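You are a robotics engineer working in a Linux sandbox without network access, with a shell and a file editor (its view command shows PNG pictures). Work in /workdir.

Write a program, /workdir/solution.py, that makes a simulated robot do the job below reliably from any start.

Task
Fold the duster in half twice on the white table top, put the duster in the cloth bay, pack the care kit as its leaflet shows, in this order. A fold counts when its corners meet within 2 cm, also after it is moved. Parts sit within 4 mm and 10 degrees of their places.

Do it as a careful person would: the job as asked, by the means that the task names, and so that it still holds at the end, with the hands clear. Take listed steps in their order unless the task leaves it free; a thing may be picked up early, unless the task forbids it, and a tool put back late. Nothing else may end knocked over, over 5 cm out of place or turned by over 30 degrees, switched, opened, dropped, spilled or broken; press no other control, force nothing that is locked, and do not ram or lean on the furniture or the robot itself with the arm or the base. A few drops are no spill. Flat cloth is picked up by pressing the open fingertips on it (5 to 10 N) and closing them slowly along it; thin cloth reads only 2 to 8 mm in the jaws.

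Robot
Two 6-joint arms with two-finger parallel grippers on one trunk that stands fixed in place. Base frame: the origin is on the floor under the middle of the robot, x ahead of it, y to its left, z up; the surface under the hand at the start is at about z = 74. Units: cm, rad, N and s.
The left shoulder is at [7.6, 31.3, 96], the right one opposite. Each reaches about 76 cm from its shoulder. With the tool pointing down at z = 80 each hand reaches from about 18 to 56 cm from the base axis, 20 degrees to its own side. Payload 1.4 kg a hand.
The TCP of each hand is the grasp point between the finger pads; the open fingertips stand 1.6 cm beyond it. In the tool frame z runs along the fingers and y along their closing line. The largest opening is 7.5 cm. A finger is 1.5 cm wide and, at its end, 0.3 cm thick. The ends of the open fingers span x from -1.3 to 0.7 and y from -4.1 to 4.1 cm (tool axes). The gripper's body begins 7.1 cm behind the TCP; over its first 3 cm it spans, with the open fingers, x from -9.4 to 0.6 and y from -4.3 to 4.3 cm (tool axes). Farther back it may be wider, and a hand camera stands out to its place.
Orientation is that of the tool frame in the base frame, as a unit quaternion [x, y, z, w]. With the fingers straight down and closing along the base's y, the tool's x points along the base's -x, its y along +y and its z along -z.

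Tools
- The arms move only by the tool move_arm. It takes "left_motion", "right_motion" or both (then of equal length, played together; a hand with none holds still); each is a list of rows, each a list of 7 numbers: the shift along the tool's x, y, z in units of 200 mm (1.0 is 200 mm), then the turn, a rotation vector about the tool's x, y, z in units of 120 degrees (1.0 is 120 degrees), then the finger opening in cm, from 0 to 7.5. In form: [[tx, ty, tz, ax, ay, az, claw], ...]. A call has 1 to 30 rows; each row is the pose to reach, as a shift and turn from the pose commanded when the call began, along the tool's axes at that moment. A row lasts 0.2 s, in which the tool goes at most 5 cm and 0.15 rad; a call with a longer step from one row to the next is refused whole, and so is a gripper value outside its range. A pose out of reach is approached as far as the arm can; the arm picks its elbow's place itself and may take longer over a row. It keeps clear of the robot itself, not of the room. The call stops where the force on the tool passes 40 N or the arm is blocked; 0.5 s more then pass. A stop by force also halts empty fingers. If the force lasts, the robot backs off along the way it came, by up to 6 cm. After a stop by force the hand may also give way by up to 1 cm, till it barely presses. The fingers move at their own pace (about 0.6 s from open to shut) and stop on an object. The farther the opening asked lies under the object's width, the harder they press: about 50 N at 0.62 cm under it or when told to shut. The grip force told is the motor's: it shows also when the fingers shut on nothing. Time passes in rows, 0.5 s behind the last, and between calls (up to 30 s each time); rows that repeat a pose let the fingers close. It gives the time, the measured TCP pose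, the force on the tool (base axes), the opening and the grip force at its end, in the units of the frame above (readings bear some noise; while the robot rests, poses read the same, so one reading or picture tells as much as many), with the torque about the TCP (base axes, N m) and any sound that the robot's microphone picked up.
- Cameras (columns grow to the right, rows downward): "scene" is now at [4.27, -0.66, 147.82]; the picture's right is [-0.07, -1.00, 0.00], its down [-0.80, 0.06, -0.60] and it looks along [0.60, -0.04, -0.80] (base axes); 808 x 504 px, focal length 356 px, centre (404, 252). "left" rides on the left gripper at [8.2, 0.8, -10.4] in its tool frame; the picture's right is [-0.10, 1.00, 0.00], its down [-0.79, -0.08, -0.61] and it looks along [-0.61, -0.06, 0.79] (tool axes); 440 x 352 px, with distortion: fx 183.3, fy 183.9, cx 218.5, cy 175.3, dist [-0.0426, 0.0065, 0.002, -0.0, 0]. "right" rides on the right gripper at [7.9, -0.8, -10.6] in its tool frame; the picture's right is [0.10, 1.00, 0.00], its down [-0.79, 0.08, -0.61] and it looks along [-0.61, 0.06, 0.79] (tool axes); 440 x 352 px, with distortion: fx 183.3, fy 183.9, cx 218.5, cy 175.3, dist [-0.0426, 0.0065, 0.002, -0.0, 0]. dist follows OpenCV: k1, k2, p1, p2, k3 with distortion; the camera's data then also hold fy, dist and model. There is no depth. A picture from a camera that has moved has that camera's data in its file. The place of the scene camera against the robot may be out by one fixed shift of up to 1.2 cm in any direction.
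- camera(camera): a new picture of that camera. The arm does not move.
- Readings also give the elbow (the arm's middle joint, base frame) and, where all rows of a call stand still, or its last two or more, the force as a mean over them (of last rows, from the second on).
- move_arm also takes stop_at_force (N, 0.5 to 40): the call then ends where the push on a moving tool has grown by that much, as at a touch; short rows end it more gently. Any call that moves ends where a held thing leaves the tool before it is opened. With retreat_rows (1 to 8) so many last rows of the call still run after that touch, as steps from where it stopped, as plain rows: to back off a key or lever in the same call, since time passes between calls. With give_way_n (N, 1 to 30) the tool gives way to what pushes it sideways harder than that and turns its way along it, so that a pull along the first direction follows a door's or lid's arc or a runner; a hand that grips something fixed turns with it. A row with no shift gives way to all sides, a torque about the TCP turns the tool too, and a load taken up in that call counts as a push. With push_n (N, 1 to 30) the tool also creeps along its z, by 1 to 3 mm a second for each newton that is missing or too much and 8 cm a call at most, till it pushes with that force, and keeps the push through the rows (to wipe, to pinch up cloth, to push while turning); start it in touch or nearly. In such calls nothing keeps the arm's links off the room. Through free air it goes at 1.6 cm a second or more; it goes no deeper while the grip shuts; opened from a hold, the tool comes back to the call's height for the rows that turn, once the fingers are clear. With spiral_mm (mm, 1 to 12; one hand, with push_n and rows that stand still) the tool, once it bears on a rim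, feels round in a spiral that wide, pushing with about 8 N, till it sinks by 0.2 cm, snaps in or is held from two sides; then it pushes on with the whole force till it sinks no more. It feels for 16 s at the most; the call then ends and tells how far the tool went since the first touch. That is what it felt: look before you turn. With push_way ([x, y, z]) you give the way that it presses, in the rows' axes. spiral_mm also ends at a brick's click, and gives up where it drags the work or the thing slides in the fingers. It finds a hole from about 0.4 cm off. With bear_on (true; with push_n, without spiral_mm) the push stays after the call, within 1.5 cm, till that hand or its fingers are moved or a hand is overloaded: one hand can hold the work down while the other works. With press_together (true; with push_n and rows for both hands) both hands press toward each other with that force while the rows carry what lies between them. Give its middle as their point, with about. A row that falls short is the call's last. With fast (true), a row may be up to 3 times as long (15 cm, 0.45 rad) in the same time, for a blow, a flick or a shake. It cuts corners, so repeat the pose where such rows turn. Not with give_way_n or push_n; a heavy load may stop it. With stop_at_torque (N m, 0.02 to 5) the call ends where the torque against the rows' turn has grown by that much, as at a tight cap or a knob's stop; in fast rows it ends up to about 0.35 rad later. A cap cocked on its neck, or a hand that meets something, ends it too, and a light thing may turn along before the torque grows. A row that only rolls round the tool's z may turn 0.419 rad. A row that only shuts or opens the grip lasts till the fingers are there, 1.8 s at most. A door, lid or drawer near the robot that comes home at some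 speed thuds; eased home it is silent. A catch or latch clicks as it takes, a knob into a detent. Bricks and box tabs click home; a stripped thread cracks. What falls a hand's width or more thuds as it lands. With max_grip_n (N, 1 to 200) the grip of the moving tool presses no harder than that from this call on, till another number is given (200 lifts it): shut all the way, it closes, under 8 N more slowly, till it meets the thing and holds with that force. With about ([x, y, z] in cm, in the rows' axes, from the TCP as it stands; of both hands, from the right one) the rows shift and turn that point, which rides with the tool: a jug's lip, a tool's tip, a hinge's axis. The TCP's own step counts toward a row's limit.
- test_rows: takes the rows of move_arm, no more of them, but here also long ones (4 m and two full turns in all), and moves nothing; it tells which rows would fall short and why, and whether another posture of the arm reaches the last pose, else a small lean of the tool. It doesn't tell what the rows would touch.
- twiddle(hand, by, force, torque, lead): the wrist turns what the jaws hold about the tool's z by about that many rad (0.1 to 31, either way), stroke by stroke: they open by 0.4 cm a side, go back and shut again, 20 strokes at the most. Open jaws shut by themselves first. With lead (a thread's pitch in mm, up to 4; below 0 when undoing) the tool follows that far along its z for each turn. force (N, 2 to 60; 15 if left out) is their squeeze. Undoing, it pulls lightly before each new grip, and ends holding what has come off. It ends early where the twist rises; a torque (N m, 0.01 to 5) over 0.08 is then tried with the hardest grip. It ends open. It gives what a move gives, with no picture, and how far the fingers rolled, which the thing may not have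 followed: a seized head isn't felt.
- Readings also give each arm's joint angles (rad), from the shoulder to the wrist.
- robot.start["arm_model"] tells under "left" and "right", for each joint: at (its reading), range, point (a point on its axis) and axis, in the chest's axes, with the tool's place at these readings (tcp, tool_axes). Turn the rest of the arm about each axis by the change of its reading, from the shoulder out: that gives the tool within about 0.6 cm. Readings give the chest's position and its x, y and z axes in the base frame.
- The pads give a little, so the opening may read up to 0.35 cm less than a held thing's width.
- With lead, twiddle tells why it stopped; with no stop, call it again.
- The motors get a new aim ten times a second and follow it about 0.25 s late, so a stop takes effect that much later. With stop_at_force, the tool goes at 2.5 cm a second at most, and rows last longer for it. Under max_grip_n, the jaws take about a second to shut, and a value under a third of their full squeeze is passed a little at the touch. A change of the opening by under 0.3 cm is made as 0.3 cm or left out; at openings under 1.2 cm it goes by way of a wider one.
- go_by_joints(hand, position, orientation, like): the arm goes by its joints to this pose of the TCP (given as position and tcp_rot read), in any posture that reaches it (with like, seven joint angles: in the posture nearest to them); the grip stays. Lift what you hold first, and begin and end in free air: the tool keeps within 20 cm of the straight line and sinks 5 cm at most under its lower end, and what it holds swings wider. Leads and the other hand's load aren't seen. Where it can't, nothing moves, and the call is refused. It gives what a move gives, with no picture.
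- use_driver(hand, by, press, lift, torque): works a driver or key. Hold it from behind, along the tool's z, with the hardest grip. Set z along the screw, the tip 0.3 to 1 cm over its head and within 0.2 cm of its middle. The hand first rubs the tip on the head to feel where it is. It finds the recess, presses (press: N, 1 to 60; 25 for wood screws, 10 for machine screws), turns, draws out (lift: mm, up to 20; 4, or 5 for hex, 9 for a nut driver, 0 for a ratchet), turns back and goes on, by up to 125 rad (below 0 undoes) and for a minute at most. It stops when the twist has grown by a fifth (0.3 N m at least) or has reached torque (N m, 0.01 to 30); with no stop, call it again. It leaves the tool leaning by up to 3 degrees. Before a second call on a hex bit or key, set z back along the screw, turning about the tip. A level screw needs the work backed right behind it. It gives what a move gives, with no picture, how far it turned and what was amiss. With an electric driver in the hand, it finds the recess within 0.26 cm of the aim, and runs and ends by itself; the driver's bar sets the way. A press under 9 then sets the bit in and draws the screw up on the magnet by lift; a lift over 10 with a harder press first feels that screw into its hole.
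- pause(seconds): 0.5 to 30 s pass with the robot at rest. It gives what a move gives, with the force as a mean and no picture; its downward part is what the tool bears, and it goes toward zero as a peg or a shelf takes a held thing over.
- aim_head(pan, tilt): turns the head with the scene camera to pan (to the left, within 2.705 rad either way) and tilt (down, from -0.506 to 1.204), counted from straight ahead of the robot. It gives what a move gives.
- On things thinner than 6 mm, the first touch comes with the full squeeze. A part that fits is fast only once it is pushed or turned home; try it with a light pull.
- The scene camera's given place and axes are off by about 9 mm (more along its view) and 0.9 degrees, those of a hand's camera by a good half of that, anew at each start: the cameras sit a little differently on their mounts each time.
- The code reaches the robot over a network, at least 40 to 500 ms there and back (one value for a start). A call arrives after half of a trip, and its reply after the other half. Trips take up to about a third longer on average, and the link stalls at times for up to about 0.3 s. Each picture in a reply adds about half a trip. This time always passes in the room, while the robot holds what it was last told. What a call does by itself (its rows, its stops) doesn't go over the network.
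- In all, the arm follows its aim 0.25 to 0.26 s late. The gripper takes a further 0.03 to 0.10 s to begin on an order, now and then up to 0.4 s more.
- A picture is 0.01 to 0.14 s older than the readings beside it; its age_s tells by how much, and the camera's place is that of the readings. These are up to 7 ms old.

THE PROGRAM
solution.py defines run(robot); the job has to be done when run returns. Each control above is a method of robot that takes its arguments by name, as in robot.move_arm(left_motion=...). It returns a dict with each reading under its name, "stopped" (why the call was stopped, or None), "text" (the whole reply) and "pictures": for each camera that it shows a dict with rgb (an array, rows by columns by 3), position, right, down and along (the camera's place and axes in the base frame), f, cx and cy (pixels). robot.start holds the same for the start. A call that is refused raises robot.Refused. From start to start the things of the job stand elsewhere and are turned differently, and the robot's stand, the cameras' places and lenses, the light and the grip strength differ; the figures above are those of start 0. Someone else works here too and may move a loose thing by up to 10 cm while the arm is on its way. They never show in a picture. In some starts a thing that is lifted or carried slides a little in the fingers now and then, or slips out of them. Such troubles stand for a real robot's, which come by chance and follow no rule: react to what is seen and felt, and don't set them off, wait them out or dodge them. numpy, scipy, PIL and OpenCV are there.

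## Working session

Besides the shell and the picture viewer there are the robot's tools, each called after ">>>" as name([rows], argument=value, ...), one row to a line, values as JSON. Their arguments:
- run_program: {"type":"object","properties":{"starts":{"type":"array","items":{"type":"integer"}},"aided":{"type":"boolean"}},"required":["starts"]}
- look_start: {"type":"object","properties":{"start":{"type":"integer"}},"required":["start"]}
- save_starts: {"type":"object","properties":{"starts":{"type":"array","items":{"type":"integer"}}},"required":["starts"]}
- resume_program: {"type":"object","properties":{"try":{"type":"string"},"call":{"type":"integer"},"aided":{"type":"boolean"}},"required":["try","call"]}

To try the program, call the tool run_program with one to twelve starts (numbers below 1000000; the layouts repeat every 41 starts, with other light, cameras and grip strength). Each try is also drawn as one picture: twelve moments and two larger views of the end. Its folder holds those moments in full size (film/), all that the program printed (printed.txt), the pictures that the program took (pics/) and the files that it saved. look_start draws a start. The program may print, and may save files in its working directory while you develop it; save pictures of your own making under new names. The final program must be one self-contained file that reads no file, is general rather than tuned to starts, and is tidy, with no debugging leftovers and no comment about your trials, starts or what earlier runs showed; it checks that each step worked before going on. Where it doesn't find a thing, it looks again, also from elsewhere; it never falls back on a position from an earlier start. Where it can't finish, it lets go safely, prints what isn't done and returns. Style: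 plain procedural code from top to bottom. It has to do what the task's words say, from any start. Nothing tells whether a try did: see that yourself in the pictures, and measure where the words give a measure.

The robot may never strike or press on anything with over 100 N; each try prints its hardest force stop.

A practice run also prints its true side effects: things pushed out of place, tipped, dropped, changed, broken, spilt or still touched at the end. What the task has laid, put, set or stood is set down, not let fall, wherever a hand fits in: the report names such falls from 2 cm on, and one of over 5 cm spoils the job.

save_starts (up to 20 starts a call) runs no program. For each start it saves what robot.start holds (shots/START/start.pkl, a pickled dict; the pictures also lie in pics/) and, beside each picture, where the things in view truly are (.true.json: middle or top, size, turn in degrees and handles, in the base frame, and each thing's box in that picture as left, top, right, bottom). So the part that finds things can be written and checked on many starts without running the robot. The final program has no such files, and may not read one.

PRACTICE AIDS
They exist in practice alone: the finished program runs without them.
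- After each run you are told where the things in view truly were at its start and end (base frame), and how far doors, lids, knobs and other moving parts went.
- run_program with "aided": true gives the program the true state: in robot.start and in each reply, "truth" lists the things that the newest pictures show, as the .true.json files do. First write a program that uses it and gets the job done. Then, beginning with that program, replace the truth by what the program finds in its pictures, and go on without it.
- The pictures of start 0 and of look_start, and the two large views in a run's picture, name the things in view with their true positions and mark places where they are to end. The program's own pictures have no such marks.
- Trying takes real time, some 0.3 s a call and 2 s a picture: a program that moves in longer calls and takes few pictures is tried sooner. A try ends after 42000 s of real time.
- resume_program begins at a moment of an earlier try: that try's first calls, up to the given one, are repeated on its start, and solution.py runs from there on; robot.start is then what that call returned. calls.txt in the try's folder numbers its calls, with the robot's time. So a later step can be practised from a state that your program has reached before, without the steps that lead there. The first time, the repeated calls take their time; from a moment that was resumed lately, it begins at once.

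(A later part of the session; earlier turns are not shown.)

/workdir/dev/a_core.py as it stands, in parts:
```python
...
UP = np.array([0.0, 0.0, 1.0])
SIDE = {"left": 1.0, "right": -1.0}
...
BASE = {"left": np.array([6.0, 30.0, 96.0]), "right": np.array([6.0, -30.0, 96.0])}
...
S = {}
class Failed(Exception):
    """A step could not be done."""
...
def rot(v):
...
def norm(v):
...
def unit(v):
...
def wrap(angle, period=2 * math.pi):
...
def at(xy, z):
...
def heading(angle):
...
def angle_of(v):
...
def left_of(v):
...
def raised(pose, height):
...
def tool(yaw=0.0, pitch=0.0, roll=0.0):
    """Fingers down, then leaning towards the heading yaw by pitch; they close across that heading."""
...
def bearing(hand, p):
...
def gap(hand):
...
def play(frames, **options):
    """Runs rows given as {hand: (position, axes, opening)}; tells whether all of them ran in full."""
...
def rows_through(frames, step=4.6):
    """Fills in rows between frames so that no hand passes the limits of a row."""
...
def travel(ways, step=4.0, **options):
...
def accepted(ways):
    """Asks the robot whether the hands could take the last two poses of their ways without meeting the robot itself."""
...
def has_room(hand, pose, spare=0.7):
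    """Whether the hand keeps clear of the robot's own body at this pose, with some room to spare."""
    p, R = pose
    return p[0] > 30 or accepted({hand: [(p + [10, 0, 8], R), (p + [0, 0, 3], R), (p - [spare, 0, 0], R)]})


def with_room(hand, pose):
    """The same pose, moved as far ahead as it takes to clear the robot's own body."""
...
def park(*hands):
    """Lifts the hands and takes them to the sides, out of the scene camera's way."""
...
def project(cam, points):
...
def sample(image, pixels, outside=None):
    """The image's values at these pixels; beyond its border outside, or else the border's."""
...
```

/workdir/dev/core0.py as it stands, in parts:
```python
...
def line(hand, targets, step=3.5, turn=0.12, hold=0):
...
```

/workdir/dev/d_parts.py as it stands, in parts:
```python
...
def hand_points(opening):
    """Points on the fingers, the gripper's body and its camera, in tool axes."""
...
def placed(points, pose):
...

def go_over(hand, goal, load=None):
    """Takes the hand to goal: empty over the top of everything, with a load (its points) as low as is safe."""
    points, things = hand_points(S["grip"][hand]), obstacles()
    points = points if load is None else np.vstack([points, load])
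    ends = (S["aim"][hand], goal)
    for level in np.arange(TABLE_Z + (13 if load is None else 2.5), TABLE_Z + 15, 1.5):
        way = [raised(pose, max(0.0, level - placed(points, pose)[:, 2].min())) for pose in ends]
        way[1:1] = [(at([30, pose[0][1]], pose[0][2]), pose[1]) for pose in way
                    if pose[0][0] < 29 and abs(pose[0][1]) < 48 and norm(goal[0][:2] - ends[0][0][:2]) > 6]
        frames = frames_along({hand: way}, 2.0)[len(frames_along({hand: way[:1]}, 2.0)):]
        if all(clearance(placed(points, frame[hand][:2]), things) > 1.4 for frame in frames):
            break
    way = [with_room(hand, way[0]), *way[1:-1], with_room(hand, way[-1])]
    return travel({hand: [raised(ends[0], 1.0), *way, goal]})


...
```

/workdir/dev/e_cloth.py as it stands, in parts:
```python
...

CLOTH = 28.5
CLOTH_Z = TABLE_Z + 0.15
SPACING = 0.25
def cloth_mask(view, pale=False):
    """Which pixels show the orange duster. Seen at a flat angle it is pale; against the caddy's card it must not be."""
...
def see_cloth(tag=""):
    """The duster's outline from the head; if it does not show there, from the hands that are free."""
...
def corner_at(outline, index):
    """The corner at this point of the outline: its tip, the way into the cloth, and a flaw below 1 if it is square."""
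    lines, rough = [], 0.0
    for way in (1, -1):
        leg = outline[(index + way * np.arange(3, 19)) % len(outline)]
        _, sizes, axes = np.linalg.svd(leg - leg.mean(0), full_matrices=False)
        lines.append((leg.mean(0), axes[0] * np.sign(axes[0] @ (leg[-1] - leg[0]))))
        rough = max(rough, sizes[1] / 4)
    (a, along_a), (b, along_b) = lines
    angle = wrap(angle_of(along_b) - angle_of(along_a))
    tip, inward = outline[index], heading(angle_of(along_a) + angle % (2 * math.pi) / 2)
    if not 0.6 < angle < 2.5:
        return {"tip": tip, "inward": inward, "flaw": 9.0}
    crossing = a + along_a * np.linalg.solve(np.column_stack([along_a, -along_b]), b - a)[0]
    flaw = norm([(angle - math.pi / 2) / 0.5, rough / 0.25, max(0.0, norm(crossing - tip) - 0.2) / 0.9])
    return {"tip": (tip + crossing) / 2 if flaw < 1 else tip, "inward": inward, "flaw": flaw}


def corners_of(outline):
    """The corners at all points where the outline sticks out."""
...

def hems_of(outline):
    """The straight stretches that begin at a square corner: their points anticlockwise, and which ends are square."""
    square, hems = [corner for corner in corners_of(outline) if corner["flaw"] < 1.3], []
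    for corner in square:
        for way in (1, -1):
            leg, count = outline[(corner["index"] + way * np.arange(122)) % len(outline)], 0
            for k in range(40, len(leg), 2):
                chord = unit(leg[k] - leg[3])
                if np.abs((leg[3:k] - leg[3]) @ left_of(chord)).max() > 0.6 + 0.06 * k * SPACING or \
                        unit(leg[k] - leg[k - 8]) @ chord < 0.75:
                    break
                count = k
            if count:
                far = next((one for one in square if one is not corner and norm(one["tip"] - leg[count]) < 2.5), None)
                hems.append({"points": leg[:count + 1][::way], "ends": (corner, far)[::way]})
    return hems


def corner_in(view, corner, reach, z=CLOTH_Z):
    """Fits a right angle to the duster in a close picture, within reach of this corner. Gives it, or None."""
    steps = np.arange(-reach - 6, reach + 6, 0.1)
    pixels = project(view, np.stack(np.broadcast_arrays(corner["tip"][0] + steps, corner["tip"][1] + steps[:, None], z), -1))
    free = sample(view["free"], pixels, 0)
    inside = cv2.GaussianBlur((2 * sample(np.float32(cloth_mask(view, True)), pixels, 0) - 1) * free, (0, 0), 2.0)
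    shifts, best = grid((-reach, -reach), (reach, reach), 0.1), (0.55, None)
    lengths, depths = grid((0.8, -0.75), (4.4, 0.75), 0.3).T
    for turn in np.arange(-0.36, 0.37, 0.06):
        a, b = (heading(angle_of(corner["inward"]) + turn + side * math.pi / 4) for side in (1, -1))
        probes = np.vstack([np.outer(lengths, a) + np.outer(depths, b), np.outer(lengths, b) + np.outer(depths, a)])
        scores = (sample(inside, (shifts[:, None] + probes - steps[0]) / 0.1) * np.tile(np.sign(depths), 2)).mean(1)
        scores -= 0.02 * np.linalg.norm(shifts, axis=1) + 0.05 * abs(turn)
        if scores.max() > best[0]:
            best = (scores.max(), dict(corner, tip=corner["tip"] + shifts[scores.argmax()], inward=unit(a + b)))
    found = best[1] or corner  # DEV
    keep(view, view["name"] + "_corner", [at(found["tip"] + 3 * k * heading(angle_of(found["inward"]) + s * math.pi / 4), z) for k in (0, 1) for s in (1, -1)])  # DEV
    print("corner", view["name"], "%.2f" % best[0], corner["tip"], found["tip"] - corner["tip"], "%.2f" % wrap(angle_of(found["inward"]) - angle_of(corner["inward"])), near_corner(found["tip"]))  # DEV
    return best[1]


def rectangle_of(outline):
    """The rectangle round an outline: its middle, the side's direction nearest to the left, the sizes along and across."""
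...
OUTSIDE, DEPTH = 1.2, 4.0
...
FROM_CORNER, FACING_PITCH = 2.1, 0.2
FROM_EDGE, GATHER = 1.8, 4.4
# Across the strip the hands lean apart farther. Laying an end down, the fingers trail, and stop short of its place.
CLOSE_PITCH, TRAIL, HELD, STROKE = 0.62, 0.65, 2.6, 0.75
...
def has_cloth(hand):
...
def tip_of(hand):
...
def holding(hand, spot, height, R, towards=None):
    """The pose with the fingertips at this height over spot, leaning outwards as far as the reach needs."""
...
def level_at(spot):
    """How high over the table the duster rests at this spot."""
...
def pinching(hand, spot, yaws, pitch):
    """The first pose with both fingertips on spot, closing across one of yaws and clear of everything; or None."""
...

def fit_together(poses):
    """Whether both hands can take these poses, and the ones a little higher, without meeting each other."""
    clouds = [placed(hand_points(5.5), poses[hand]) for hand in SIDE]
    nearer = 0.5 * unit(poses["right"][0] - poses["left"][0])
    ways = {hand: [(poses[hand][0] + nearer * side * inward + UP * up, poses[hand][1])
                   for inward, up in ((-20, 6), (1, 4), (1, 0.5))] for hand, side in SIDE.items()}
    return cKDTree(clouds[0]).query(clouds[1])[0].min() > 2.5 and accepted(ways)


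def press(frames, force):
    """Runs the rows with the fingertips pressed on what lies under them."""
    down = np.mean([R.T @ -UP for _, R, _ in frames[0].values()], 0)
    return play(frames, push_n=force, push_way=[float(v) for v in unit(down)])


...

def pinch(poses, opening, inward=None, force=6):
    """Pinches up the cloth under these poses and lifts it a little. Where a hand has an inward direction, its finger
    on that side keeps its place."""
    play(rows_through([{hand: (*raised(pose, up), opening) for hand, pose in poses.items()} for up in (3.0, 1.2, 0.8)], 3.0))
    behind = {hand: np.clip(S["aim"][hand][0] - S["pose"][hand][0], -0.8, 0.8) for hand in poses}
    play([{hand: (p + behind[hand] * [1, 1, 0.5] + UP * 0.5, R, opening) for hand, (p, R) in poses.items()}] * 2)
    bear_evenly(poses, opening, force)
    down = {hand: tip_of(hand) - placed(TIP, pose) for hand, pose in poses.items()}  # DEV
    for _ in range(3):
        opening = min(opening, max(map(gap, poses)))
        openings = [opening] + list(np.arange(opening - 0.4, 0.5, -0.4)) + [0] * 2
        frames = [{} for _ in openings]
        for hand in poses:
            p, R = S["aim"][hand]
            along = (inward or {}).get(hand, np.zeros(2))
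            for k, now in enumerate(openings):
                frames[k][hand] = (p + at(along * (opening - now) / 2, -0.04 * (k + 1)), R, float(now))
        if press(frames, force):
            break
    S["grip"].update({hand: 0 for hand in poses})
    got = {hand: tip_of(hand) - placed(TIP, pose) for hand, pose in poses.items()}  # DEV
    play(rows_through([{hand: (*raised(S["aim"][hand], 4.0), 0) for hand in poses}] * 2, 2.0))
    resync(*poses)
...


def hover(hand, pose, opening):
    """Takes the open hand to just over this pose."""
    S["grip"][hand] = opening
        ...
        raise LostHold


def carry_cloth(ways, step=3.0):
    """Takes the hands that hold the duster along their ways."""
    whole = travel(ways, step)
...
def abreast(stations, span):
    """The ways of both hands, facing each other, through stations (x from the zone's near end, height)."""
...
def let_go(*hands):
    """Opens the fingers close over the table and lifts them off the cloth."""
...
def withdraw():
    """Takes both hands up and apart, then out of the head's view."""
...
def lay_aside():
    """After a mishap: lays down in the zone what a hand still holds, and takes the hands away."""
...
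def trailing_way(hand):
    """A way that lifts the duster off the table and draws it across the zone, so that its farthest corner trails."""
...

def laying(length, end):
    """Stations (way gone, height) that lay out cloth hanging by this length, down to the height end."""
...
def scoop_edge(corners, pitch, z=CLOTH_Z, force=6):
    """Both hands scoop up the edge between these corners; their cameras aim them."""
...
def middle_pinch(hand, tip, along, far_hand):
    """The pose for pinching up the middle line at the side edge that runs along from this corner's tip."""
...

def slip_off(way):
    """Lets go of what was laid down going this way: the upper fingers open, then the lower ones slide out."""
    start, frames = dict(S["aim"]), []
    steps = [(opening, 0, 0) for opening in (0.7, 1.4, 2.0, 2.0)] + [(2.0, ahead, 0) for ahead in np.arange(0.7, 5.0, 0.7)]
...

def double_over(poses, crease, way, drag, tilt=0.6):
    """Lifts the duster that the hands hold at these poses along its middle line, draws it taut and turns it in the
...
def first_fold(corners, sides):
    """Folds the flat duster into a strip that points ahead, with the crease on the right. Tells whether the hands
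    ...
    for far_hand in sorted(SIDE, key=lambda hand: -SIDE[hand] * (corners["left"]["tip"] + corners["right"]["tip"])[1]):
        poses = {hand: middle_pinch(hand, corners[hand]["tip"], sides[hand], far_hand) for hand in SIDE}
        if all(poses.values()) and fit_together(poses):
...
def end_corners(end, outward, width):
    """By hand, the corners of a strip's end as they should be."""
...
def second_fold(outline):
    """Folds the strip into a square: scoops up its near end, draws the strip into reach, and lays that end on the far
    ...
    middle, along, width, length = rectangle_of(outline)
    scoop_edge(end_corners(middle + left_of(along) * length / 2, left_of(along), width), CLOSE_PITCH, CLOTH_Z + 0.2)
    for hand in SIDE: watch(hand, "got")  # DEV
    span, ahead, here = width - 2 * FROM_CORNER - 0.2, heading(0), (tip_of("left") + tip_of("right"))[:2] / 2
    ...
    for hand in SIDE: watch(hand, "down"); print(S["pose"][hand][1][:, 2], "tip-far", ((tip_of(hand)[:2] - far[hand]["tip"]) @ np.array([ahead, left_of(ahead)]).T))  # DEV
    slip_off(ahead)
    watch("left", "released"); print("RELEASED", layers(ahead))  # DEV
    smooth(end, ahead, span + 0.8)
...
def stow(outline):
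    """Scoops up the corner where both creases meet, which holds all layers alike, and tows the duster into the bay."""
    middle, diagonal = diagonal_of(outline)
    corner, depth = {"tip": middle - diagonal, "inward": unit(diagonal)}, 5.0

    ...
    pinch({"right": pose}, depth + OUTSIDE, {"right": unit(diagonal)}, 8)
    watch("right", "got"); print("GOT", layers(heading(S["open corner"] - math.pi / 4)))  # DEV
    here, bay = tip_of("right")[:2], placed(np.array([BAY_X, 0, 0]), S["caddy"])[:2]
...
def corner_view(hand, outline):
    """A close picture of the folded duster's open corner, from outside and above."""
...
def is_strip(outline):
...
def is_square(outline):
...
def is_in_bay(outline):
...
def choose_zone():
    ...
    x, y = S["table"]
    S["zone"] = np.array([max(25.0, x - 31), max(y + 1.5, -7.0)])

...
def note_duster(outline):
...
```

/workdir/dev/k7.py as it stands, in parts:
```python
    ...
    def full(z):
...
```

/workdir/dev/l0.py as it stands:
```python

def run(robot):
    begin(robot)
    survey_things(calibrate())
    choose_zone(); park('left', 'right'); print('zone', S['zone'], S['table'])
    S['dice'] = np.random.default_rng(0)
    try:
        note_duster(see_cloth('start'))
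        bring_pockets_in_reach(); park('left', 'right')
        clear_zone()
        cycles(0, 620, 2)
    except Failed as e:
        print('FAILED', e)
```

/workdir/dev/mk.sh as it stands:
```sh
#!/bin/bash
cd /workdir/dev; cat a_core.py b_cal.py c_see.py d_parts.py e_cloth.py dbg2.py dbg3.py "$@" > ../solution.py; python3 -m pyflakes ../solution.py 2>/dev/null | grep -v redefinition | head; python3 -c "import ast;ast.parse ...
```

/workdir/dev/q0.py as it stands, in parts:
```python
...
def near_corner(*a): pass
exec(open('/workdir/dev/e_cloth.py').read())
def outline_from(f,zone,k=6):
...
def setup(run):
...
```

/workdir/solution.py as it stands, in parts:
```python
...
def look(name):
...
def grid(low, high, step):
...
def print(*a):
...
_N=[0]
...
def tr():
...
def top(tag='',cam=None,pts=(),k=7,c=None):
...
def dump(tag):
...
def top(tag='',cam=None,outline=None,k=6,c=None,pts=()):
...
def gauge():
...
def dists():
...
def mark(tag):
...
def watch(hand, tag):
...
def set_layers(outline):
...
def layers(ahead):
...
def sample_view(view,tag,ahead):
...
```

View /tmp/m.png

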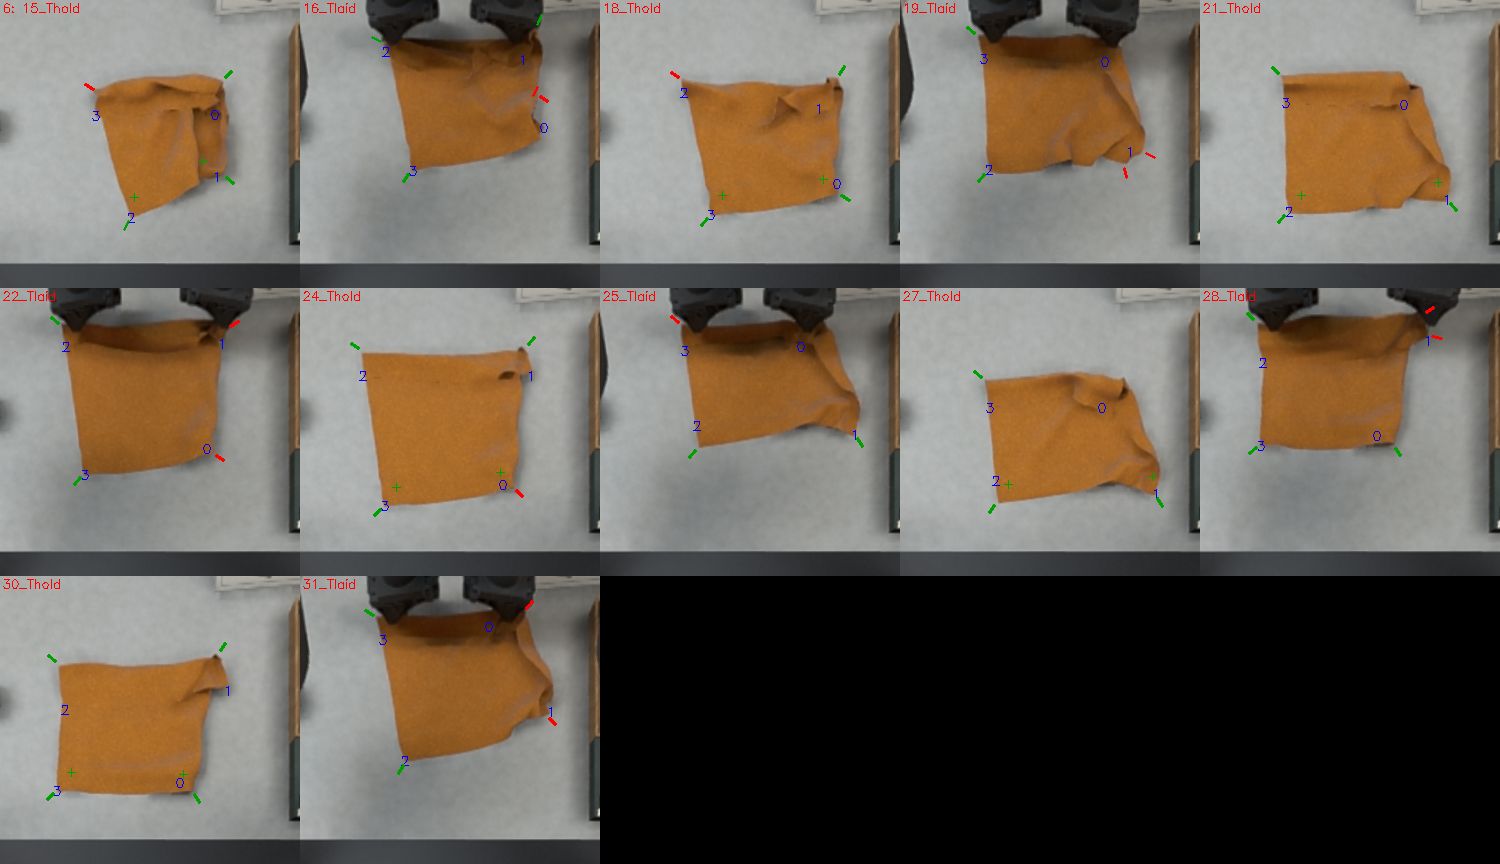

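```bash
cd /workdir; cp dev/e_cloth.py dev/e_cloth_v5.py; python3 - <<'EOF'
import re
p='/workdir/dev/e_cloth.py'; s=open(p).read()
def cut(a,b):
    i=s.index(a); j=s.index(b,i); return i,j
def rep(a,b,new):
    global s
    i,j=cut(a,b); s=s[:i]+new+s[j:]
s=s.replace('CLOTH = 28.5','CLOTH = 28.8')
rep('def hems_of(outline):','def corner_in(','''def leg_of(outline, corner, way, length):
    """The outline from a corner on, anticlockwise (way 1) or clockwise, and how far it strays from a straight line."""
    leg = outline[(corner["index"] + int(way) * np.arange(3, round(length / SPACING))) % len(outline)]
    return leg, np.abs((leg - leg[0]) @ left_of(unit(leg[-1] - leg[0]))).max()


''')
s=s.replace('FROM_EDGE, GATHER = 1.8, 4.4','FROM_EDGE, GATHER = 1.8, 4.8\n# Held by a hem, the duster hangs this long. One layer reads less than TWO_LAYERS between the fingers.\nHANGS, TWO_LAYERS = 25.8, 0.26')
rep('def fit_together(poses):','def press(','''def hold_at(hand, spot, yaws, pitch, corner=None, inward=(0.0, 0.0)):
    """A plan for a pinch, or None if the hand cannot get there. The hand's camera will aim it by the corner, and the
    finger on the inward side will keep its place."""
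    pose = pinching(hand, spot, yaws, pitch)
    return pose and {"pose": pose, "spot": spot, "yaws": np.array(yaws), "pitch": pitch, "corner": corner,
                     "inward": np.array(inward)}


def corner_hold(hand, corner, pitch, top_only=False):
    """The plan for scooping up, next to a corner, the edge that runs to the other hand; or for only its top layer."""
    along, inward = (heading(angle_of(corner["inward"]) + turn * SIDE[hand]) for turn in (-math.pi / 4, math.pi / 4))
    spot = corner["tip"] + along * FROM_CORNER + inward * (3.1 if top_only else (DEPTH - OUTSIDE) / 2)
    return hold_at(hand, spot, angle_of(along) + np.array([0, 0.25, -0.25]), pitch, corner, inward * (not top_only))


def fit_together(holds):
    """Whether both hands can take their holds, and the poses a little higher, without meeting each other."""
    if not all(holds.values()):
        return False
    poses = {hand: holds[hand]["pose"] for hand in SIDE}
    clouds = [placed(hand_points(5.5), pose) for pose in poses.values()]
    nearer = 0.5 * unit(poses["right"][0] - poses["left"][0])
    ways = {hand: [(poses[hand][0] + nearer * side * inward + UP * up, poses[hand][1])
                   for inward, up in ((-20, 6), (1, 4), (1, 0.5))] for hand, side in SIDE.items()}
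    return cKDTree(clouds[0]).query(clouds[1])[0].min() > 2.5 and accepted(ways)


''')
s=s.replace('''def pinch(poses, opening, inward=None, force=6):
    """Pinches up the cloth under these poses and lifts it a little. Where a hand has an inward direction, its finger
    on that side keeps its place."""
''','''def pinch(holds, opening, force):
    """Pinches up the cloth as planned and lifts it a little."""
    poses = {hand: hold["pose"] for hand, hold in holds.items()}
''')
s=s.replace('''            along = (inward or {}).get(hand, np.zeros(2))
''','').replace('p + at(along * (opening - now) / 2,','p + at(holds[hand]["inward"] * (opening - now) / 2,')
rep('def hover(hand, pose, opening):','def carry_cloth(','''def aimed(hand, hold, z):
    """The same plan after a look with the hand's camera; None if the duster is no longer there."""
    view, corner, spot = look(hand), hold["corner"], hold["spot"]
    if corner is None:
        pixels = project(view, np.column_stack([grid(spot - 3.5, spot + 3.5, 0.5), np.full(225, z + level_at(spot))]))
        covered = sample(np.float32(cloth_mask(view, True)), pixels, 0).sum()
        return hold if covered >= 0.15 * sample(view["free"], pixels, 0).sum() else None
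    seen = corner_in(view, corner, 2.5, z + level_at(spot))
    if seen is None:
        return None
    turn = wrap(angle_of(seen["inward"]) - angle_of(corner["inward"])) * (norm(spot - corner["tip"]) < 6)
    R = rot([0, 0, turn])[:2, :2]
    return hold_at(hand, seen["tip"] + R @ (spot - corner["tip"]), hold["yaws"] + turn, hold["pitch"], seen, R @ hold["inward"])


def take_up(holds, opening=DEPTH + OUTSIDE, z=CLOTH_Z, force=6):
    """The hands go to their holds and pinch up the duster; one that gets nothing tries again. Gives the holds taken."""
    S["grip"].update({hand: opening for hand in holds})
    ways = {hand: way_over(hand, raised(hold["pose"], 5.0)) for hand, hold in holds.items()}
    if not travel({hand: way[:1] * (max(map(len, ways.values())) - len(way)) + way for hand, way in ways.items()}):
        raise LostHold
    hands = list(holds)
    for _ in range(3):
        holds = dict(holds, **{hand: aimed(hand, holds[hand], z) for hand in hands})
        if not all(holds.values()):
            break
        pinch({hand: holds[hand] for hand in hands}, opening, force)
        hands = [hand for hand in holds if not has_cloth(hand)]
        if not hands:
            return holds
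        opening += 0.6 * all(holds[hand]["corner"] is None for hand in hands)
        play(rows_through([{hand: (*raised(holds[hand]["pose"], 5.0), opening) for hand in hands}] * 3))
    raise LostHold


''')
rep('def laying(length, end):','def slip_off(way):','''def between_hands():
    return (tip_of("left") - tip_of("right"))[:2]


def lay_out(span, length):
    """Lifts the duster by both hands and lays it down going away from the robot, so that its lower end trails."""
    here = (tip_of("left") + tip_of("right"))[0] / 2 - S["zone"][0]
    carry_cloth(abreast([(0.7 * here - 1, 14), (0.1 * here - 3, HANGS + 4), (-4, HANGS + 4)], span))
    while span - norm(between_hands()) < 1.2 and span < 40 and not length:
        span += 2.5
        carry_cloth(abreast([(-4, HANGS + 4)], span))
    if not length:
        span = norm(between_hands())
        length = HANGS - 6 * (span > 31)
    print("taut at", round(norm(between_hands()), 1), gap("left"), gap("right"), tr())  # DEV
    carry_cloth(abreast([(-4, length + 1.5), (-2, length - 1), (length + 1.5, 2.2)], span))
    let_go("left", "right")
    S["trailing"] = S["zone"]


def near_edge(outline):
    """The square corners, by hand, at both ends of a whole edge that faces the robot; or None."""
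    square = [corner for corner in corners_of(outline) if corner["flaw"] < 1.1]
    for left, right in ((a, b) for a in square for b in square):
        between, along = left["tip"] - right["tip"], (right["index"] - left["index"]) % len(outline) * SPACING
        if unit(between)[1] > 0.65 and 20 < along < 33: print("   pair %.1f %.1f %.1f" % (norm(between), along, leg_of(outline, left, 1, along)[1]), round(left["flaw"], 1), round(right["flaw"], 1))  # DEV
        if unit(between)[1] > 0.65 and CLOTH - 1.5 < norm(between) < CLOTH + 1.2 and along < CLOTH + 3:
            return {"left": left, "right": right}
    return None


def lay_flat(corners):
    """Hangs the duster by the corners of an edge and lays it out. Tells whether the hands could reach them."""
    holds = {hand: corner_hold(hand, corner, FACING_PITCH, S["doubled"]) for hand, corner in corners.items()}
    if not fit_together(holds):
        return False
    take_up(holds)
    doubled = max(map(gap, SIDE)) > TWO_LAYERS
    lay_out(CLOTH - 2 * FROM_CORNER - 0.3, HANGS)
    S["flat"], S["doubled"] = not (doubled or S["doubled"]), doubled and not S["doubled"]
    return True


def turn_out(near, holds):
    """The near hand takes a corner, the other one the edge beside it. They hang the duster and lay it out sideways,
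    so that the corner's other edge comes to face the robot."""
    holds = take_up(holds)
    S["doubled"] = gap(near) > TWO_LAYERS and not S["doubled"]
    side, span = SIDE[near], min(norm(between_hands()), 19.0)
    far, across, out = "right" if near == "left" else "left", heading(-0.44 * side), heading(1.13 * side)
    inner = np.array([S["zone"][0] + 3, max(-10.0, S["table"][1] - 7) if near == "left" else 10.0])
    natural = S["variant"] % 2  # DEV
    start, way = (inner + out * (HANGS + 3), -out) if natural else (inner - out * 2, out)

    def ways(stations):
        return {near: [holding(near, spot, height, rot(at(left_of(way) * trail, 0)) @ tool(angle_of(across), 0.3))
                       for spot, height, trail in stations],
                far: [holding(far, spot + span * across, max(height, 3.5), tool(bearing(far, spot + span * across)))
                      for spot, height, _ in stations]}

    carry_cloth({hand: [raised(S["aim"][hand], 8.0)] for hand in SIDE})
    carry_cloth(ways([(start + 8 * way + [2, 0], HANGS + 6, 0), (start, HANGS + 6, 0)]))
    watch(near, "hang")  # DEV
    tilt = (TRAIL, 0.0, TRAIL, -0.5)[S["variant"] % 4]  # DEV
    stations = ((0, HANGS + 1.5, 0), (2, HANGS - 1, 0), (HANGS + 1, 3.5, tilt), (HANGS + 4, 1.3 if tilt else 0.8, tilt))
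    carry_cloth(ways([(start + way * gone, height, trail) for gone, height, trail in stations]))
    watch(near, "down")  # DEV
    if natural:
        play([{hand: (*raised(S["aim"][hand], 0.05 * k), opening) for hand in SIDE} for k, opening in enumerate([1, 2, 3, 4, 5, 5], 1)])
        travel({hand: [raised(S["aim"][hand], 7.0)] for hand in SIDE}, step=2.5)
    else:
        let_go(far)
        slip_off(way, near)
    watch(near, "free")  # DEV
    S["trailing"] = start


def corner_holds(outline):
    """Ways to take a square corner and an edge beside it: (merit, the hand at the corner, the corner, spots on the edge)."""
    found = []
    for corner in corners_of(outline):
        for near, way in SIDE.items():
            leg, _ = leg_of(outline, corner, way, 26)
            spots = [leg[k] + 3.0 * way * left_of(unit(leg[k + 8] - leg[k - 8])) for k in (78, 86, 70, 92)]
            spots = [spot for spot in spots if norm(spot - corner["tip"]) > 17]
            if corner["flaw"] < 1.1 and spots and unit(corner["tip"] - spots[0])[1] * way > -0.1:
                merit = 34 - 8 * corner["flaw"] - 0.3 * norm(corner["tip"] - S["trailing"]) - 2 * leg_of(outline, corner, way, 21)[1]
                found.append((merit, near, corner, spots))
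    return found


def end_holds(outline):
    """Ways to take two points that stick out, the farther apart, the squarer and the nearer the better."""
    corners, middle, found = corners_of(outline), outline.mean(0), []
    for pair in ((a, b) for a in corners for b in corners):
        between = pair[0]["tip"] - pair[1]["tip"]
        if norm(between) > 17 and unit(between)[1] > 0.5:
            merit = min(norm(between), 28) - sum(4 * min(end["flaw"], 1.5) + 0.3 * (end["tip"] - middle)[0] for end in pair)
            found.append((merit, None, *pair))
    return found


def spread_more(outline, chance):
    """Takes the duster at two places and lays it out between them; chance varies the choice. Where no two places
    are in reach, one hand draws it across the zone."""
    options = sorted(corner_holds(outline) + end_holds(outline), key=lambda option: chance * S["dice"].normal() - option[0])
    for merit, near, first, second in options:
        if near:
            far = "right" if near == "left" else "left"
            at_corner = corner_hold(near, first, 0.3, S["doubled"])
            for spot in second if at_corner else ():
                holds = {near: at_corner, far: hold_at(far, spot, bearing(far, spot) + np.array([0, 0.5, -0.5, 1, -1]), 0.0)}
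                if fit_together(holds):
                    top("turn%d" % (S["variant"] % 4), pts=[hold["spot"] for hold in holds.values()], outline=outline); print("TURN %.1f" % merit, near, S["variant"] % 4, S["doubled"])  # DEV
                    return turn_out(near, holds)
            print("   no room for", near, first["tip"], bool(at_corner))  # DEV
        else:
            holds = {}
            for hand, end, other in (("left", first, second), ("right", second, first)):
                along = other["tip"] - end["tip"]
                inward = unit(end["inward"] + 0.3 * unit(along))
                yaws = [angle_of(inward + weight * unit(along)) for weight in (0.5, 2, 9)]
                holds[hand] = hold_at(hand, end["tip"] + 2.7 * inward, yaws, max(FACING_PITCH, 1.28 - 0.045 * norm(along)))
            if fit_together(holds):
                top("ends", pts=[hold["spot"] for hold in holds.values()], outline=outline); print("ENDS %.1f" % merit)  # DEV
                take_up(holds)
                return lay_out(max(norm(between_hands()) - 1, 13.0), None)
    trail_once(outline, chance)


def trail_once(outline, chance):
    """One hand takes the duster by an end, or anywhere along its border, and draws it across the zone."""
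    middle, places = outline.mean(0), []
    for end in sorted(corners_of(outline), key=lambda end: chance * S["dice"].normal() - norm(end["tip"] - middle)):
        places.append((end["tip"], unit(end["inward"] + unit(middle - end["tip"]))))
    for k in S["dice"].permutation(len(outline))[:30]:
        inward = left_of(unit(outline[k] - outline[k - 8]))
        places.append((outline[k - 4] + 2 * inward, inward))
    for edge, inward in places:
        for hand in sorted(SIDE, key=lambda hand: norm(edge - BASE[hand][:2]) + 15 * SIDE[hand] * inward[1]):
            hold = hold_at(hand, edge + 2.7 * inward, angle_of(inward) + np.array([0, 0.5, -0.5, math.pi, 1, -1]), 0.1)
            if hold:
                top("trail", pts=[hold["spot"]], outline=outline); print("TRAIL")  # DEV
                take_up({hand: hold})
                carry_cloth({hand: trailing_way(hand)}, 3.5)
                S["trailing"] = S["zone"] + [7, -16 * SIDE[hand]]
                return let_go(hand)
    raise Failed("the duster lies out of reach")


# ---------------------------------------------------------------- folding

def side_hems(outline, corners):
    """By hand the direction of the side edge that begins at its corner, if both are straight to beyond the middle."""
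    across, sides = unit(corners["left"]["tip"] - corners["right"]["tip"]), {}
    for hand, side in SIDE.items():
        leg, astray = leg_of(outline, corners[hand], -side, 18)
        sides[hand] = unit(leg[-20:].mean(0) - leg[:20].mean(0))
        print("   side %.2f %.2f" % (astray, sides[hand] @ across))  # DEV
        if astray > 0.8 or abs(sides[hand] @ across) > 0.09:
            return None
    return sides


def middle_hold(hand, corner, along, is_far):
    """The plan for pinching up the middle line at the side edge that runs along from this corner."""
    inward = -SIDE[hand] * left_of(along)
    spot = corner["tip"] + along * CLOTH / 2 + inward * FROM_EDGE
    return hold_at(hand, spot, [angle_of(-inward if is_far else inward)], 0.2 * is_far, corner)


''')
s=s.replace('''def slip_off(way):''','def slip_off(way, *hands):').replace('start, frames = dict(S["aim"]), []','start, frames = {hand: S["aim"][hand] for hand in hands}, []')
s=s.replace('    slip_off(way)\n','    slip_off(way, *SIDE)\n').replace('    slip_off(ahead)\n','    slip_off(ahead, *SIDE)\n')
rep('''        poses = {hand: middle_pinch(''','''    double_over(poses,''','''        holds = {hand: middle_hold(hand, corners[hand], sides[hand], hand == far_hand) for hand in SIDE}
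        if fit_together(holds):
            break
    else:
        return False
    poses = {hand: hold["pose"] for hand, hold in take_up(holds, GATHER).items()}
    crease = [S["zone"][0] + CLOTH / 2 + 2 + 2 * (far_hand == "left"),
              max(-2, S["table"][1] + 1) if far_hand == "left" else max(-11, S["table"][1] - 9)]
''')
s=s.replace('''    scoop_edge(end_corners(middle + left_of(along) * length / 2, left_of(along), width), CLOSE_PITCH, CLOTH_Z + 0.2)
''','''    corners = end_corners(middle + left_of(along) * length / 2, left_of(along), width)
    holds = {hand: corner_hold(hand, corner, CLOSE_PITCH) for hand, corner in corners.items()}
    if not all(holds.values()):
        raise LostHold
    take_up(holds, z=CLOTH_Z + 0.2)
''')
rep('''    corner, depth = {"tip": middle - diagonal''','''    watch("right", "got")''','''    inward, depth = unit(diagonal), 5.0
    hold = hold_at("right", middle - diagonal + inward * (depth - OUTSIDE) / 2,
                   angle_of(inward) - math.pi / 2 + np.array([0, 0.2, -0.2, 0.4]), 0.1,
                   {"tip": middle - diagonal, "inward": inward}, inward)
    if hold is None:
        raise LostHold
    pose = take_up({"right": hold}, depth + OUTSIDE, CLOTH_Z + 0.35, 8)["right"]["pose"]
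''')
s=s.replace('max(25.0, x - 31)','max(25.0, x - 33)')
open(p,'w').write(s)

p='/workdir/dev/d_parts.py'; s=open(p).read()
s=s.replace('''def go_over(hand, goal, load=None):
    """Takes the hand to goal: empty over the top of everything, with a load (its points) as low as is safe."""''','''def way_over(hand, goal, load=None):
    """The hand's way to goal: empty over the top of everything, with a load (its points) as low as is safe."""''')
s=s.replace('''    way = [with_room(hand, way[0]), *way[1:-1], with_room(hand, way[-1])]
    return travel({hand: [raised(ends[0], 1.0), *way, goal]})
''','''    return [raised(ends[0], 1.0), with_room(hand, way[0]), *way[1:-1], with_room(hand, way[-1]), goal]


def go_over(hand, goal, load=None):
    return travel({hand: way_over(hand, goal, load)})
''')
open(p,'w').write(s)
p='/workdir/dev/a_core.py'; s=open(p).read()
s=s.replace('return p[0] > 30 or accepted(','return p[0] > 30 or p[2] > 98 and abs(p[1]) > 50 or accepted(')
open(p,'w').write(s)
EOF
cat > dev/j9.py <<'EOF'

def cycles(folds, limit, most=9, upto=3):
    t0, steps, done = S['last']['time'], 0, 0
    S.setdefault('trailing', S['zone']); S.setdefault('doubled', False); S.setdefault('flat', False)
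    S.setdefault('variant', int(abs(S['table'][0]) * 100))
    while S['last']['time'] < t0 + limit and done < most:
        try:
            withdraw()
            outline = see_cloth('loop')
            pickle.dump((outline, tr(), gauge()), open('o%03d.pkl' % _N[0], 'wb'))
            note_duster(outline)
            flat, S['flat'] = S['flat'], False
            if folds == 3:
                print('INBAY', is_in_bay(outline), is_square(outline))
                sample_view(corner_view('right', outline), 'bay', heading(S['open corner'] - math.pi / 4))
                folds, done = 0, done + 1
            elif folds == 2 and is_square(outline):
                mark('packet%d' % _N[0])
                sample_view(corner_view('left', outline), 'packet', heading(S['open corner'] - math.pi / 4)); park('left')
                stow(outline); folds = 3
            elif folds == 1 and is_strip(outline):
                set_layers(outline); print('STRIP', layers(-left_of(rectangle_of(outline)[1]))); mark('strip%d' % _N[0])
                second_fold(outline); folds = 2
            else:
                if folds:
                    print('REJECTED', folds, dists())
                    middle, along, width, length = rectangle_of(outline)
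                    S['doubled'], S['trailing'] = True, middle + along * width / 2 + left_of(along) * length / 2
                folds = 0
                edge = near_edge(outline)
                sides = flat and edge and side_hems(outline, edge)
                print('EDGE' if edge else 'no edge', steps, flat, bool(sides))
                if sides: mark('flat%d' % _N[0])
                if sides and first_fold(edge, sides):
                    folds, steps = 1, 0
                elif not (edge and lay_flat(edge)):
                    steps += 1; S['variant'] += 1
                    spread_more(outline, 0.5 * (steps - 1))
        except LostHold:
            import traceback
            print('LOST', gap('left'), gap('right'), [f.name for f in traceback.extract_tb(__import__('sys').exc_info()[2])][1:]); lay_aside(); steps += 1
EOF
sed -i 's/cycles(0, 620, 2)/cycles(0, 400, 2)/' dev/l0.py; dev/mk.sh j9.py l0.py; grep -n "scoop_edge\|hover(\|hems_of\|lift_between\|laying(" solution.py
```

```text
(no output)
```

```bash
cd /workdir; cat > dev/q1.py <<'EOF'
exec(open('/workdir/dev/q0.py').read())
import time
class Done(Exception): pass
def take_up(holds,*a,**k):
    print('    ',{h:(v['spot'].round(1), np.degrees([angle_of(-v['pose'][1][:2,0]), math.acos(-v['pose'][1][2,2])]).round()) for h,v in holds.items()}); raise Done
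for run in ('073_start4','073_start12','073_start7','073_start6','073_start9'):
    setup(run); S.update(dice=np.random.default_rng(0),trailing=S['zone'],doubled=False,variant=0)
    for f in sorted(glob.glob(f'/workdir/runs/{run}/s*_Tloop.png'))[:6]:
        o=outline_from(f,S['zone']); print(run,f[-13:]); t=time.time()
        try:
            e=near_edge(o)
            if not (e and lay_flat(e)): spread_more(o,0)
        except Done: pass
        if time.time()-t>.5: print('   slow',time.time()-t)
EOF
python3 dev/q1.py 2>&1 | cut -c1-190 | sed 's/array//g' | head -130
```

```text
073_start4 012_Tloop.png
TRAIL
     {'left': (([ 40.8, -14.8]), ([-91.,  29.]))}
073_start4 015_Tloop.png
TURN 29.3 left 0 False
     {'left': (([ 28.8, -10.8]), ([-40.,  17.])), 'right': (([ 43.7, -18.8]), ([17.,  0.]))}
073_start4 018_Tloop.png
   pair 27.0 32.8 6.2 0.1 0.4
TURN 27.4 right 0 False
     {'right': (([29. , -2.9]), ([31., 11.])), 'left': (([43.6,  7.8]), ([-31.,   0.]))}
073_start4 021_Tloop.png
ENDS 20.6
     {'left': (([30. , -0.4]), ([-54.,  11.])), 'right': (([ 42.2, -18.5]), ([114.,  11.]))}
073_start4 024_Tloop.png
ENDS 19.5
     {'left': (([38.7,  5.4]), ([-90.,  11.])), 'right': (([ 37.1, -15.7]), ([40., 11.]))}
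073_start4 027_Tloop.png
   pair 21.8 24.2 2.5 1.0 0.2
   pair 18.5 20.5 2.8 1.1 0.2
   pair 23.0 23.5 1.4 0.2 0.3
TURN 29.5 left 0 False
     {'left': (([29.2, -5.2]), ([-53.,  17.])), 'right': (([ 41.9, -16.4]), ([21.,  0.]))}
073_start12 010_Tloop.png
TURN 18.7 left 0 False
     {'left': (([39.8, -3.7]), ([-74.,  17.])), 'right': (([ 47.8, -18.8]), ([15.,  0.]))}
073_start12 013_Tloop.png
   pair 28.6 31.5 2.6 1.0 0.2
     {'left': (([43.7,  5.3]), ([-157.,   23.])), 'right': (([ 29. , -13.3]), ([61., 11.]))}
073_start12 016_Tloop.png
   pair 27.9 30.5 2.6 0.9 0.1
TURN 29.3 right 0 False
     {'right': (([32.8, -7.9]), ([52., 17.])), 'left': (([45.6,  3.5]), ([-34.,   6.]))}
073_start12 019_Tloop.png
   pair 27.1 30.2 2.7 0.7 0.2
   pair 23.5 25.2 2.1 0.8 0.2
TURN 29.4 left 0 False
     {'left': (([ 29.7, -10.1]), ([-37.,  17.])), 'right': (([ 45.2, -20. ]), ([14.,  0.]))}
073_start12 022_Tloop.png
   pair 21.5 22.2 0.9 1.0 0.2
TURN 29.8 left 0 False
     {'left': (([29.8, -8. ]), ([-40.,  17.])), 'right': (([ 41. , -17.8]), ([19.,  0.]))}
073_start12 025_Tloop.png
TURN 30.1 left 0 False
     {'left': (([ 29.8, -10. ]), ([-36.,  17.])), 'right': (([ 42.8, -19.9]), ([15.,  0.]))}
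073_start7 010_Tloop.png
ENDS 9.6
     {'left': (([36. ,  2.5]), ([-57.,  17.])), 'right': (([ 39.9, -13.1]), ([104.,  17.]))}
073_start7 013_Tloop.png
   pair 25.4 26.0 1.9 0.2 1.1
TURN 29.5 left 0 False
     {'left': (([29. , -3.9]), ([-55.,  17.])), 'right': (([ 41.9, -15. ]), ([23.,  0.]))}
073_start7 016_Tloop.png
   pair 25.3 25.8 0.7 0.4 0.1
ENDS 30.4
     {'left': (([32.9,  0.6]), ([-59.,  11.])), 'right': (([ 37. , -19.7]), ([78., 11.]))}
073_start7 019_Tloop.png
   pair 28.2 28.5 0.3 0.3 0.3
     {'left': (([28.5,  7.1]), ([-87.,  11.])), 'right': (([ 29.9, -16.8]), ([97., 11.]))}
073_start7 028_Tloop.png
   no room for right [ 51.42 -18.52] False
TRAIL
     {'left': (([32.9,  4.9]), ([-62.,   6.]))}
073_start7 030_Tloop.png
   no room for right [ 41.6  -13.27] True
ENDS 18.4
     {'left': (([41.2, 11.6]), ([-84.,  11.])), 'right': (([ 41.9, -10.6]), ([86., 11.]))}
073_start6 008_Tloop.png
ENDS 11.6
     {'left': (([30.1,  5.4]), ([-47.,  17.])), 'right': (([38.1, -8.5]), ([111.,  17.]))}
073_start6 011_Tloop.png
   no room for left [34.81 11.15] True
ENDS 18.3
     {'left': (([36.5,  9. ]), ([-60.,  11.])), 'right': (([ 41.2, -10.7]), ([89., 11.]))}
073_start6 014_Tloop.png
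   no room for right [27.21  2.86] True
ENDS 24.1
     {'left': (([29.6,  1.7]), ([-29.,  11.])), 'right': (([47.3, -9.9]), ([140.,   6.]))}
073_start6 017_Tloop.png
   pair 20.9 21.2 0.8 0.5 0.3
TURN 27.0 right 0 False
     {'right': (([29.8,  4.9]), ([ 6., 11.])), 'left': (([48.1,  7.4]), ([-28.,   6.]))}
073_start6 020_Tloop.png
   pair 26.0 26.8 1.0 0.4 0.4
ENDS 29.0
     {'left': (([29.5,  7.6]), ([-63.,  11.])), 'right': (([ 31.4, -14. ]), ([66., 11.]))}
073_start6 023_Tloop.png
   pair 21.1 21.2 0.8 0.3 1.1
TURN 28.3 right 0 False
     {'right': (([29.3,  9.4]), ([ 5., 11.])), 'left': (([50.2, 11.2]), ([-23.,   6.]))}
073_start9 012_Tloop.png
TRAIL
     {'left': (([54.8, -9.9]), ([-69.,  40.]))}
073_start9 014_Tloop.png
ENDS 19.6
     {'left': (([41. , 10.3]), ([-126.,   11.])), 'right': (([ 31.1, -13.2]), ([68., 11.]))}
073_start9 016_Tloop.png
ENDS 17.4
     {'left': (([37.5,  2.7]), ([-102.,   11.])), 'right': (([ 40.7, -22.4]), ([75., 11.]))}
073_start9 019_Tloop.png
TURN 29.1 right 0 False
     {'right': (([33.6, -7.2]), ([45., 17.])), 'left': (([46.9,  4.5]), ([-32.,   6.]))}
073_start9 022_Tloop.png
ENDS 20.5
     {'left': (([30.4, -4.9]), ([-40.,  11.])), 'right': (([ 48.7, -19.1]), ([118.,  11.]))}
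073_start9 025_Tloop.png
TURN 29.2 left 0 False
     {'left': (([33.4, -7.8]), ([-38.,  17.])), 'right': (([ 49.4, -17.9]), ([16.,  0.]))}
```

```bash
cd /workdir; python3 - <<'EOF'
p='/workdir/dev/e_cloth.py'; s=open(p).read()
def sub(a,b):
    global s
    assert s.count(a)==1,(a,s.count(a)); s=s.replace(a,b)
sub('''def corner_hold(hand, corner, pitch, top_only=False):
    """The plan for scooping up, next to a corner, the edge that runs to the other hand; or for only its top layer."""
    along, inward = (heading(angle_of(corner["inward"]) + turn * SIDE[hand]) for turn in (-math.pi / 4, math.pi / 4))''',
'''def corner_hold(hand, corner, way, pitch, top_only=False):
    """The plan for scooping up the edge that leaves a corner anticlockwise (way 1) or clockwise; or only its top layer."""
    along, inward = (heading(angle_of(corner["inward"]) + turn * way) for turn in (-math.pi / 4, math.pi / 4))''')
sub('corner_hold(hand, corner, FACING_PITCH, S["doubled"])','corner_hold(hand, corner, SIDE[hand], FACING_PITCH, S["doubled"])')
sub('corner_hold(hand, corner, CLOSE_PITCH)','corner_hold(hand, corner, SIDE[hand], CLOSE_PITCH)')
sub('''CLOTH - 1.5 < norm(between) < CLOTH + 1.2 and along < CLOTH + 3:''','''CLOTH - 1.5 < norm(between) < CLOTH + 1.2 and along < norm(between) + 1.5:''')
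sub('''    """Ways to take a square corner and an edge beside it: (merit, the hand at the corner, the corner, spots on the edge)."""''',
'''    """Ways to take a square corner and an edge beside it: (merit, which way round, the corner, spots on the edge)."""''')
sub('for near, way in SIDE.items():','for way in (1, -1):')
sub(''' and spots and unit(corner["tip"] - spots[0])[1] * way > -0.1:''',''' and spots:''')
sub('''merit = 34 - 8 * corner["flaw"]''','''merit = 39 - 10 * corner["flaw"]''')
sub('found.append((merit, near, corner, spots))','found.append((merit, way, corner, spots))')
sub('''    for merit, near, first, second in options:
        if near:
            far = "right" if near == "left" else "left"
            at_corner = corner_hold(near, first, 0.3, S["doubled"])''','''    for merit, way, first, second in options:
        if way:
            near, far = sorted(SIDE, key=lambda hand: SIDE[hand] * (second[0] - first["tip"])[1])
            at_corner = corner_hold(near, first, way, 0.3, S["doubled"])''')
sub('return turn_out(near, holds)','return turn_out(near, far, holds, way != SIDE[near])')
sub('def turn_out(near, holds):','def turn_out(near, far, holds, mirrored):')
sub('''    far, across, out = "right" if near == "left" else "left", heading(-0.44 * side), heading(1.13 * side)''','''    across, out = heading(-0.44 * side), heading(1.13 * side)''')
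sub('(inner + out * (HANGS + 3), -out) if natural else','(inner + out * (HANGS + 3), -out) if natural != mirrored else')
sub('print("TURN %.1f" % merit, near,','print("TURN %.1f" % merit, near, way,')
open(p,'w').write(s)
EOF
python3 dev/q1.py 2>&1 | cut -c1-150 | sed 's/array//g' | grep -A3 "start7 028\|start7 016\|start6 020\|start12 013"; dev/mk.sh j9.py l0.py
```

```text
073_start12 013_Tloop.png
   pair 28.6 31.5 2.6 1.0 0.2
TURN 33.1 right -1 0 False
     {'right': (([ 29. , -13.3]), ([61., 17.])), 'left': (([39.8,  0.1]), ([-42.,   0.]))}
--
073_start7 016_Tloop.png
   pair 25.3 25.8 0.7 0.4 0.1
   no room for right [ 35.98 -22.22] True
TURN 31.2 right -1 0 False
--
073_start7 028_Tloop.png
TURN 31.8 left -1 0 False
     {'left': (([33. ,  5.1]), ([-25.,  17.])), 'right': (([48.8, -3.6]), ([32., 34.]))}
073_start7 030_Tloop.png
--
073_start6 020_Tloop.png
   pair 26.0 26.8 1.0 0.4 0.4
   no room for left [27.81  9.79] True
TURN 29.4 left 1 0 False
```

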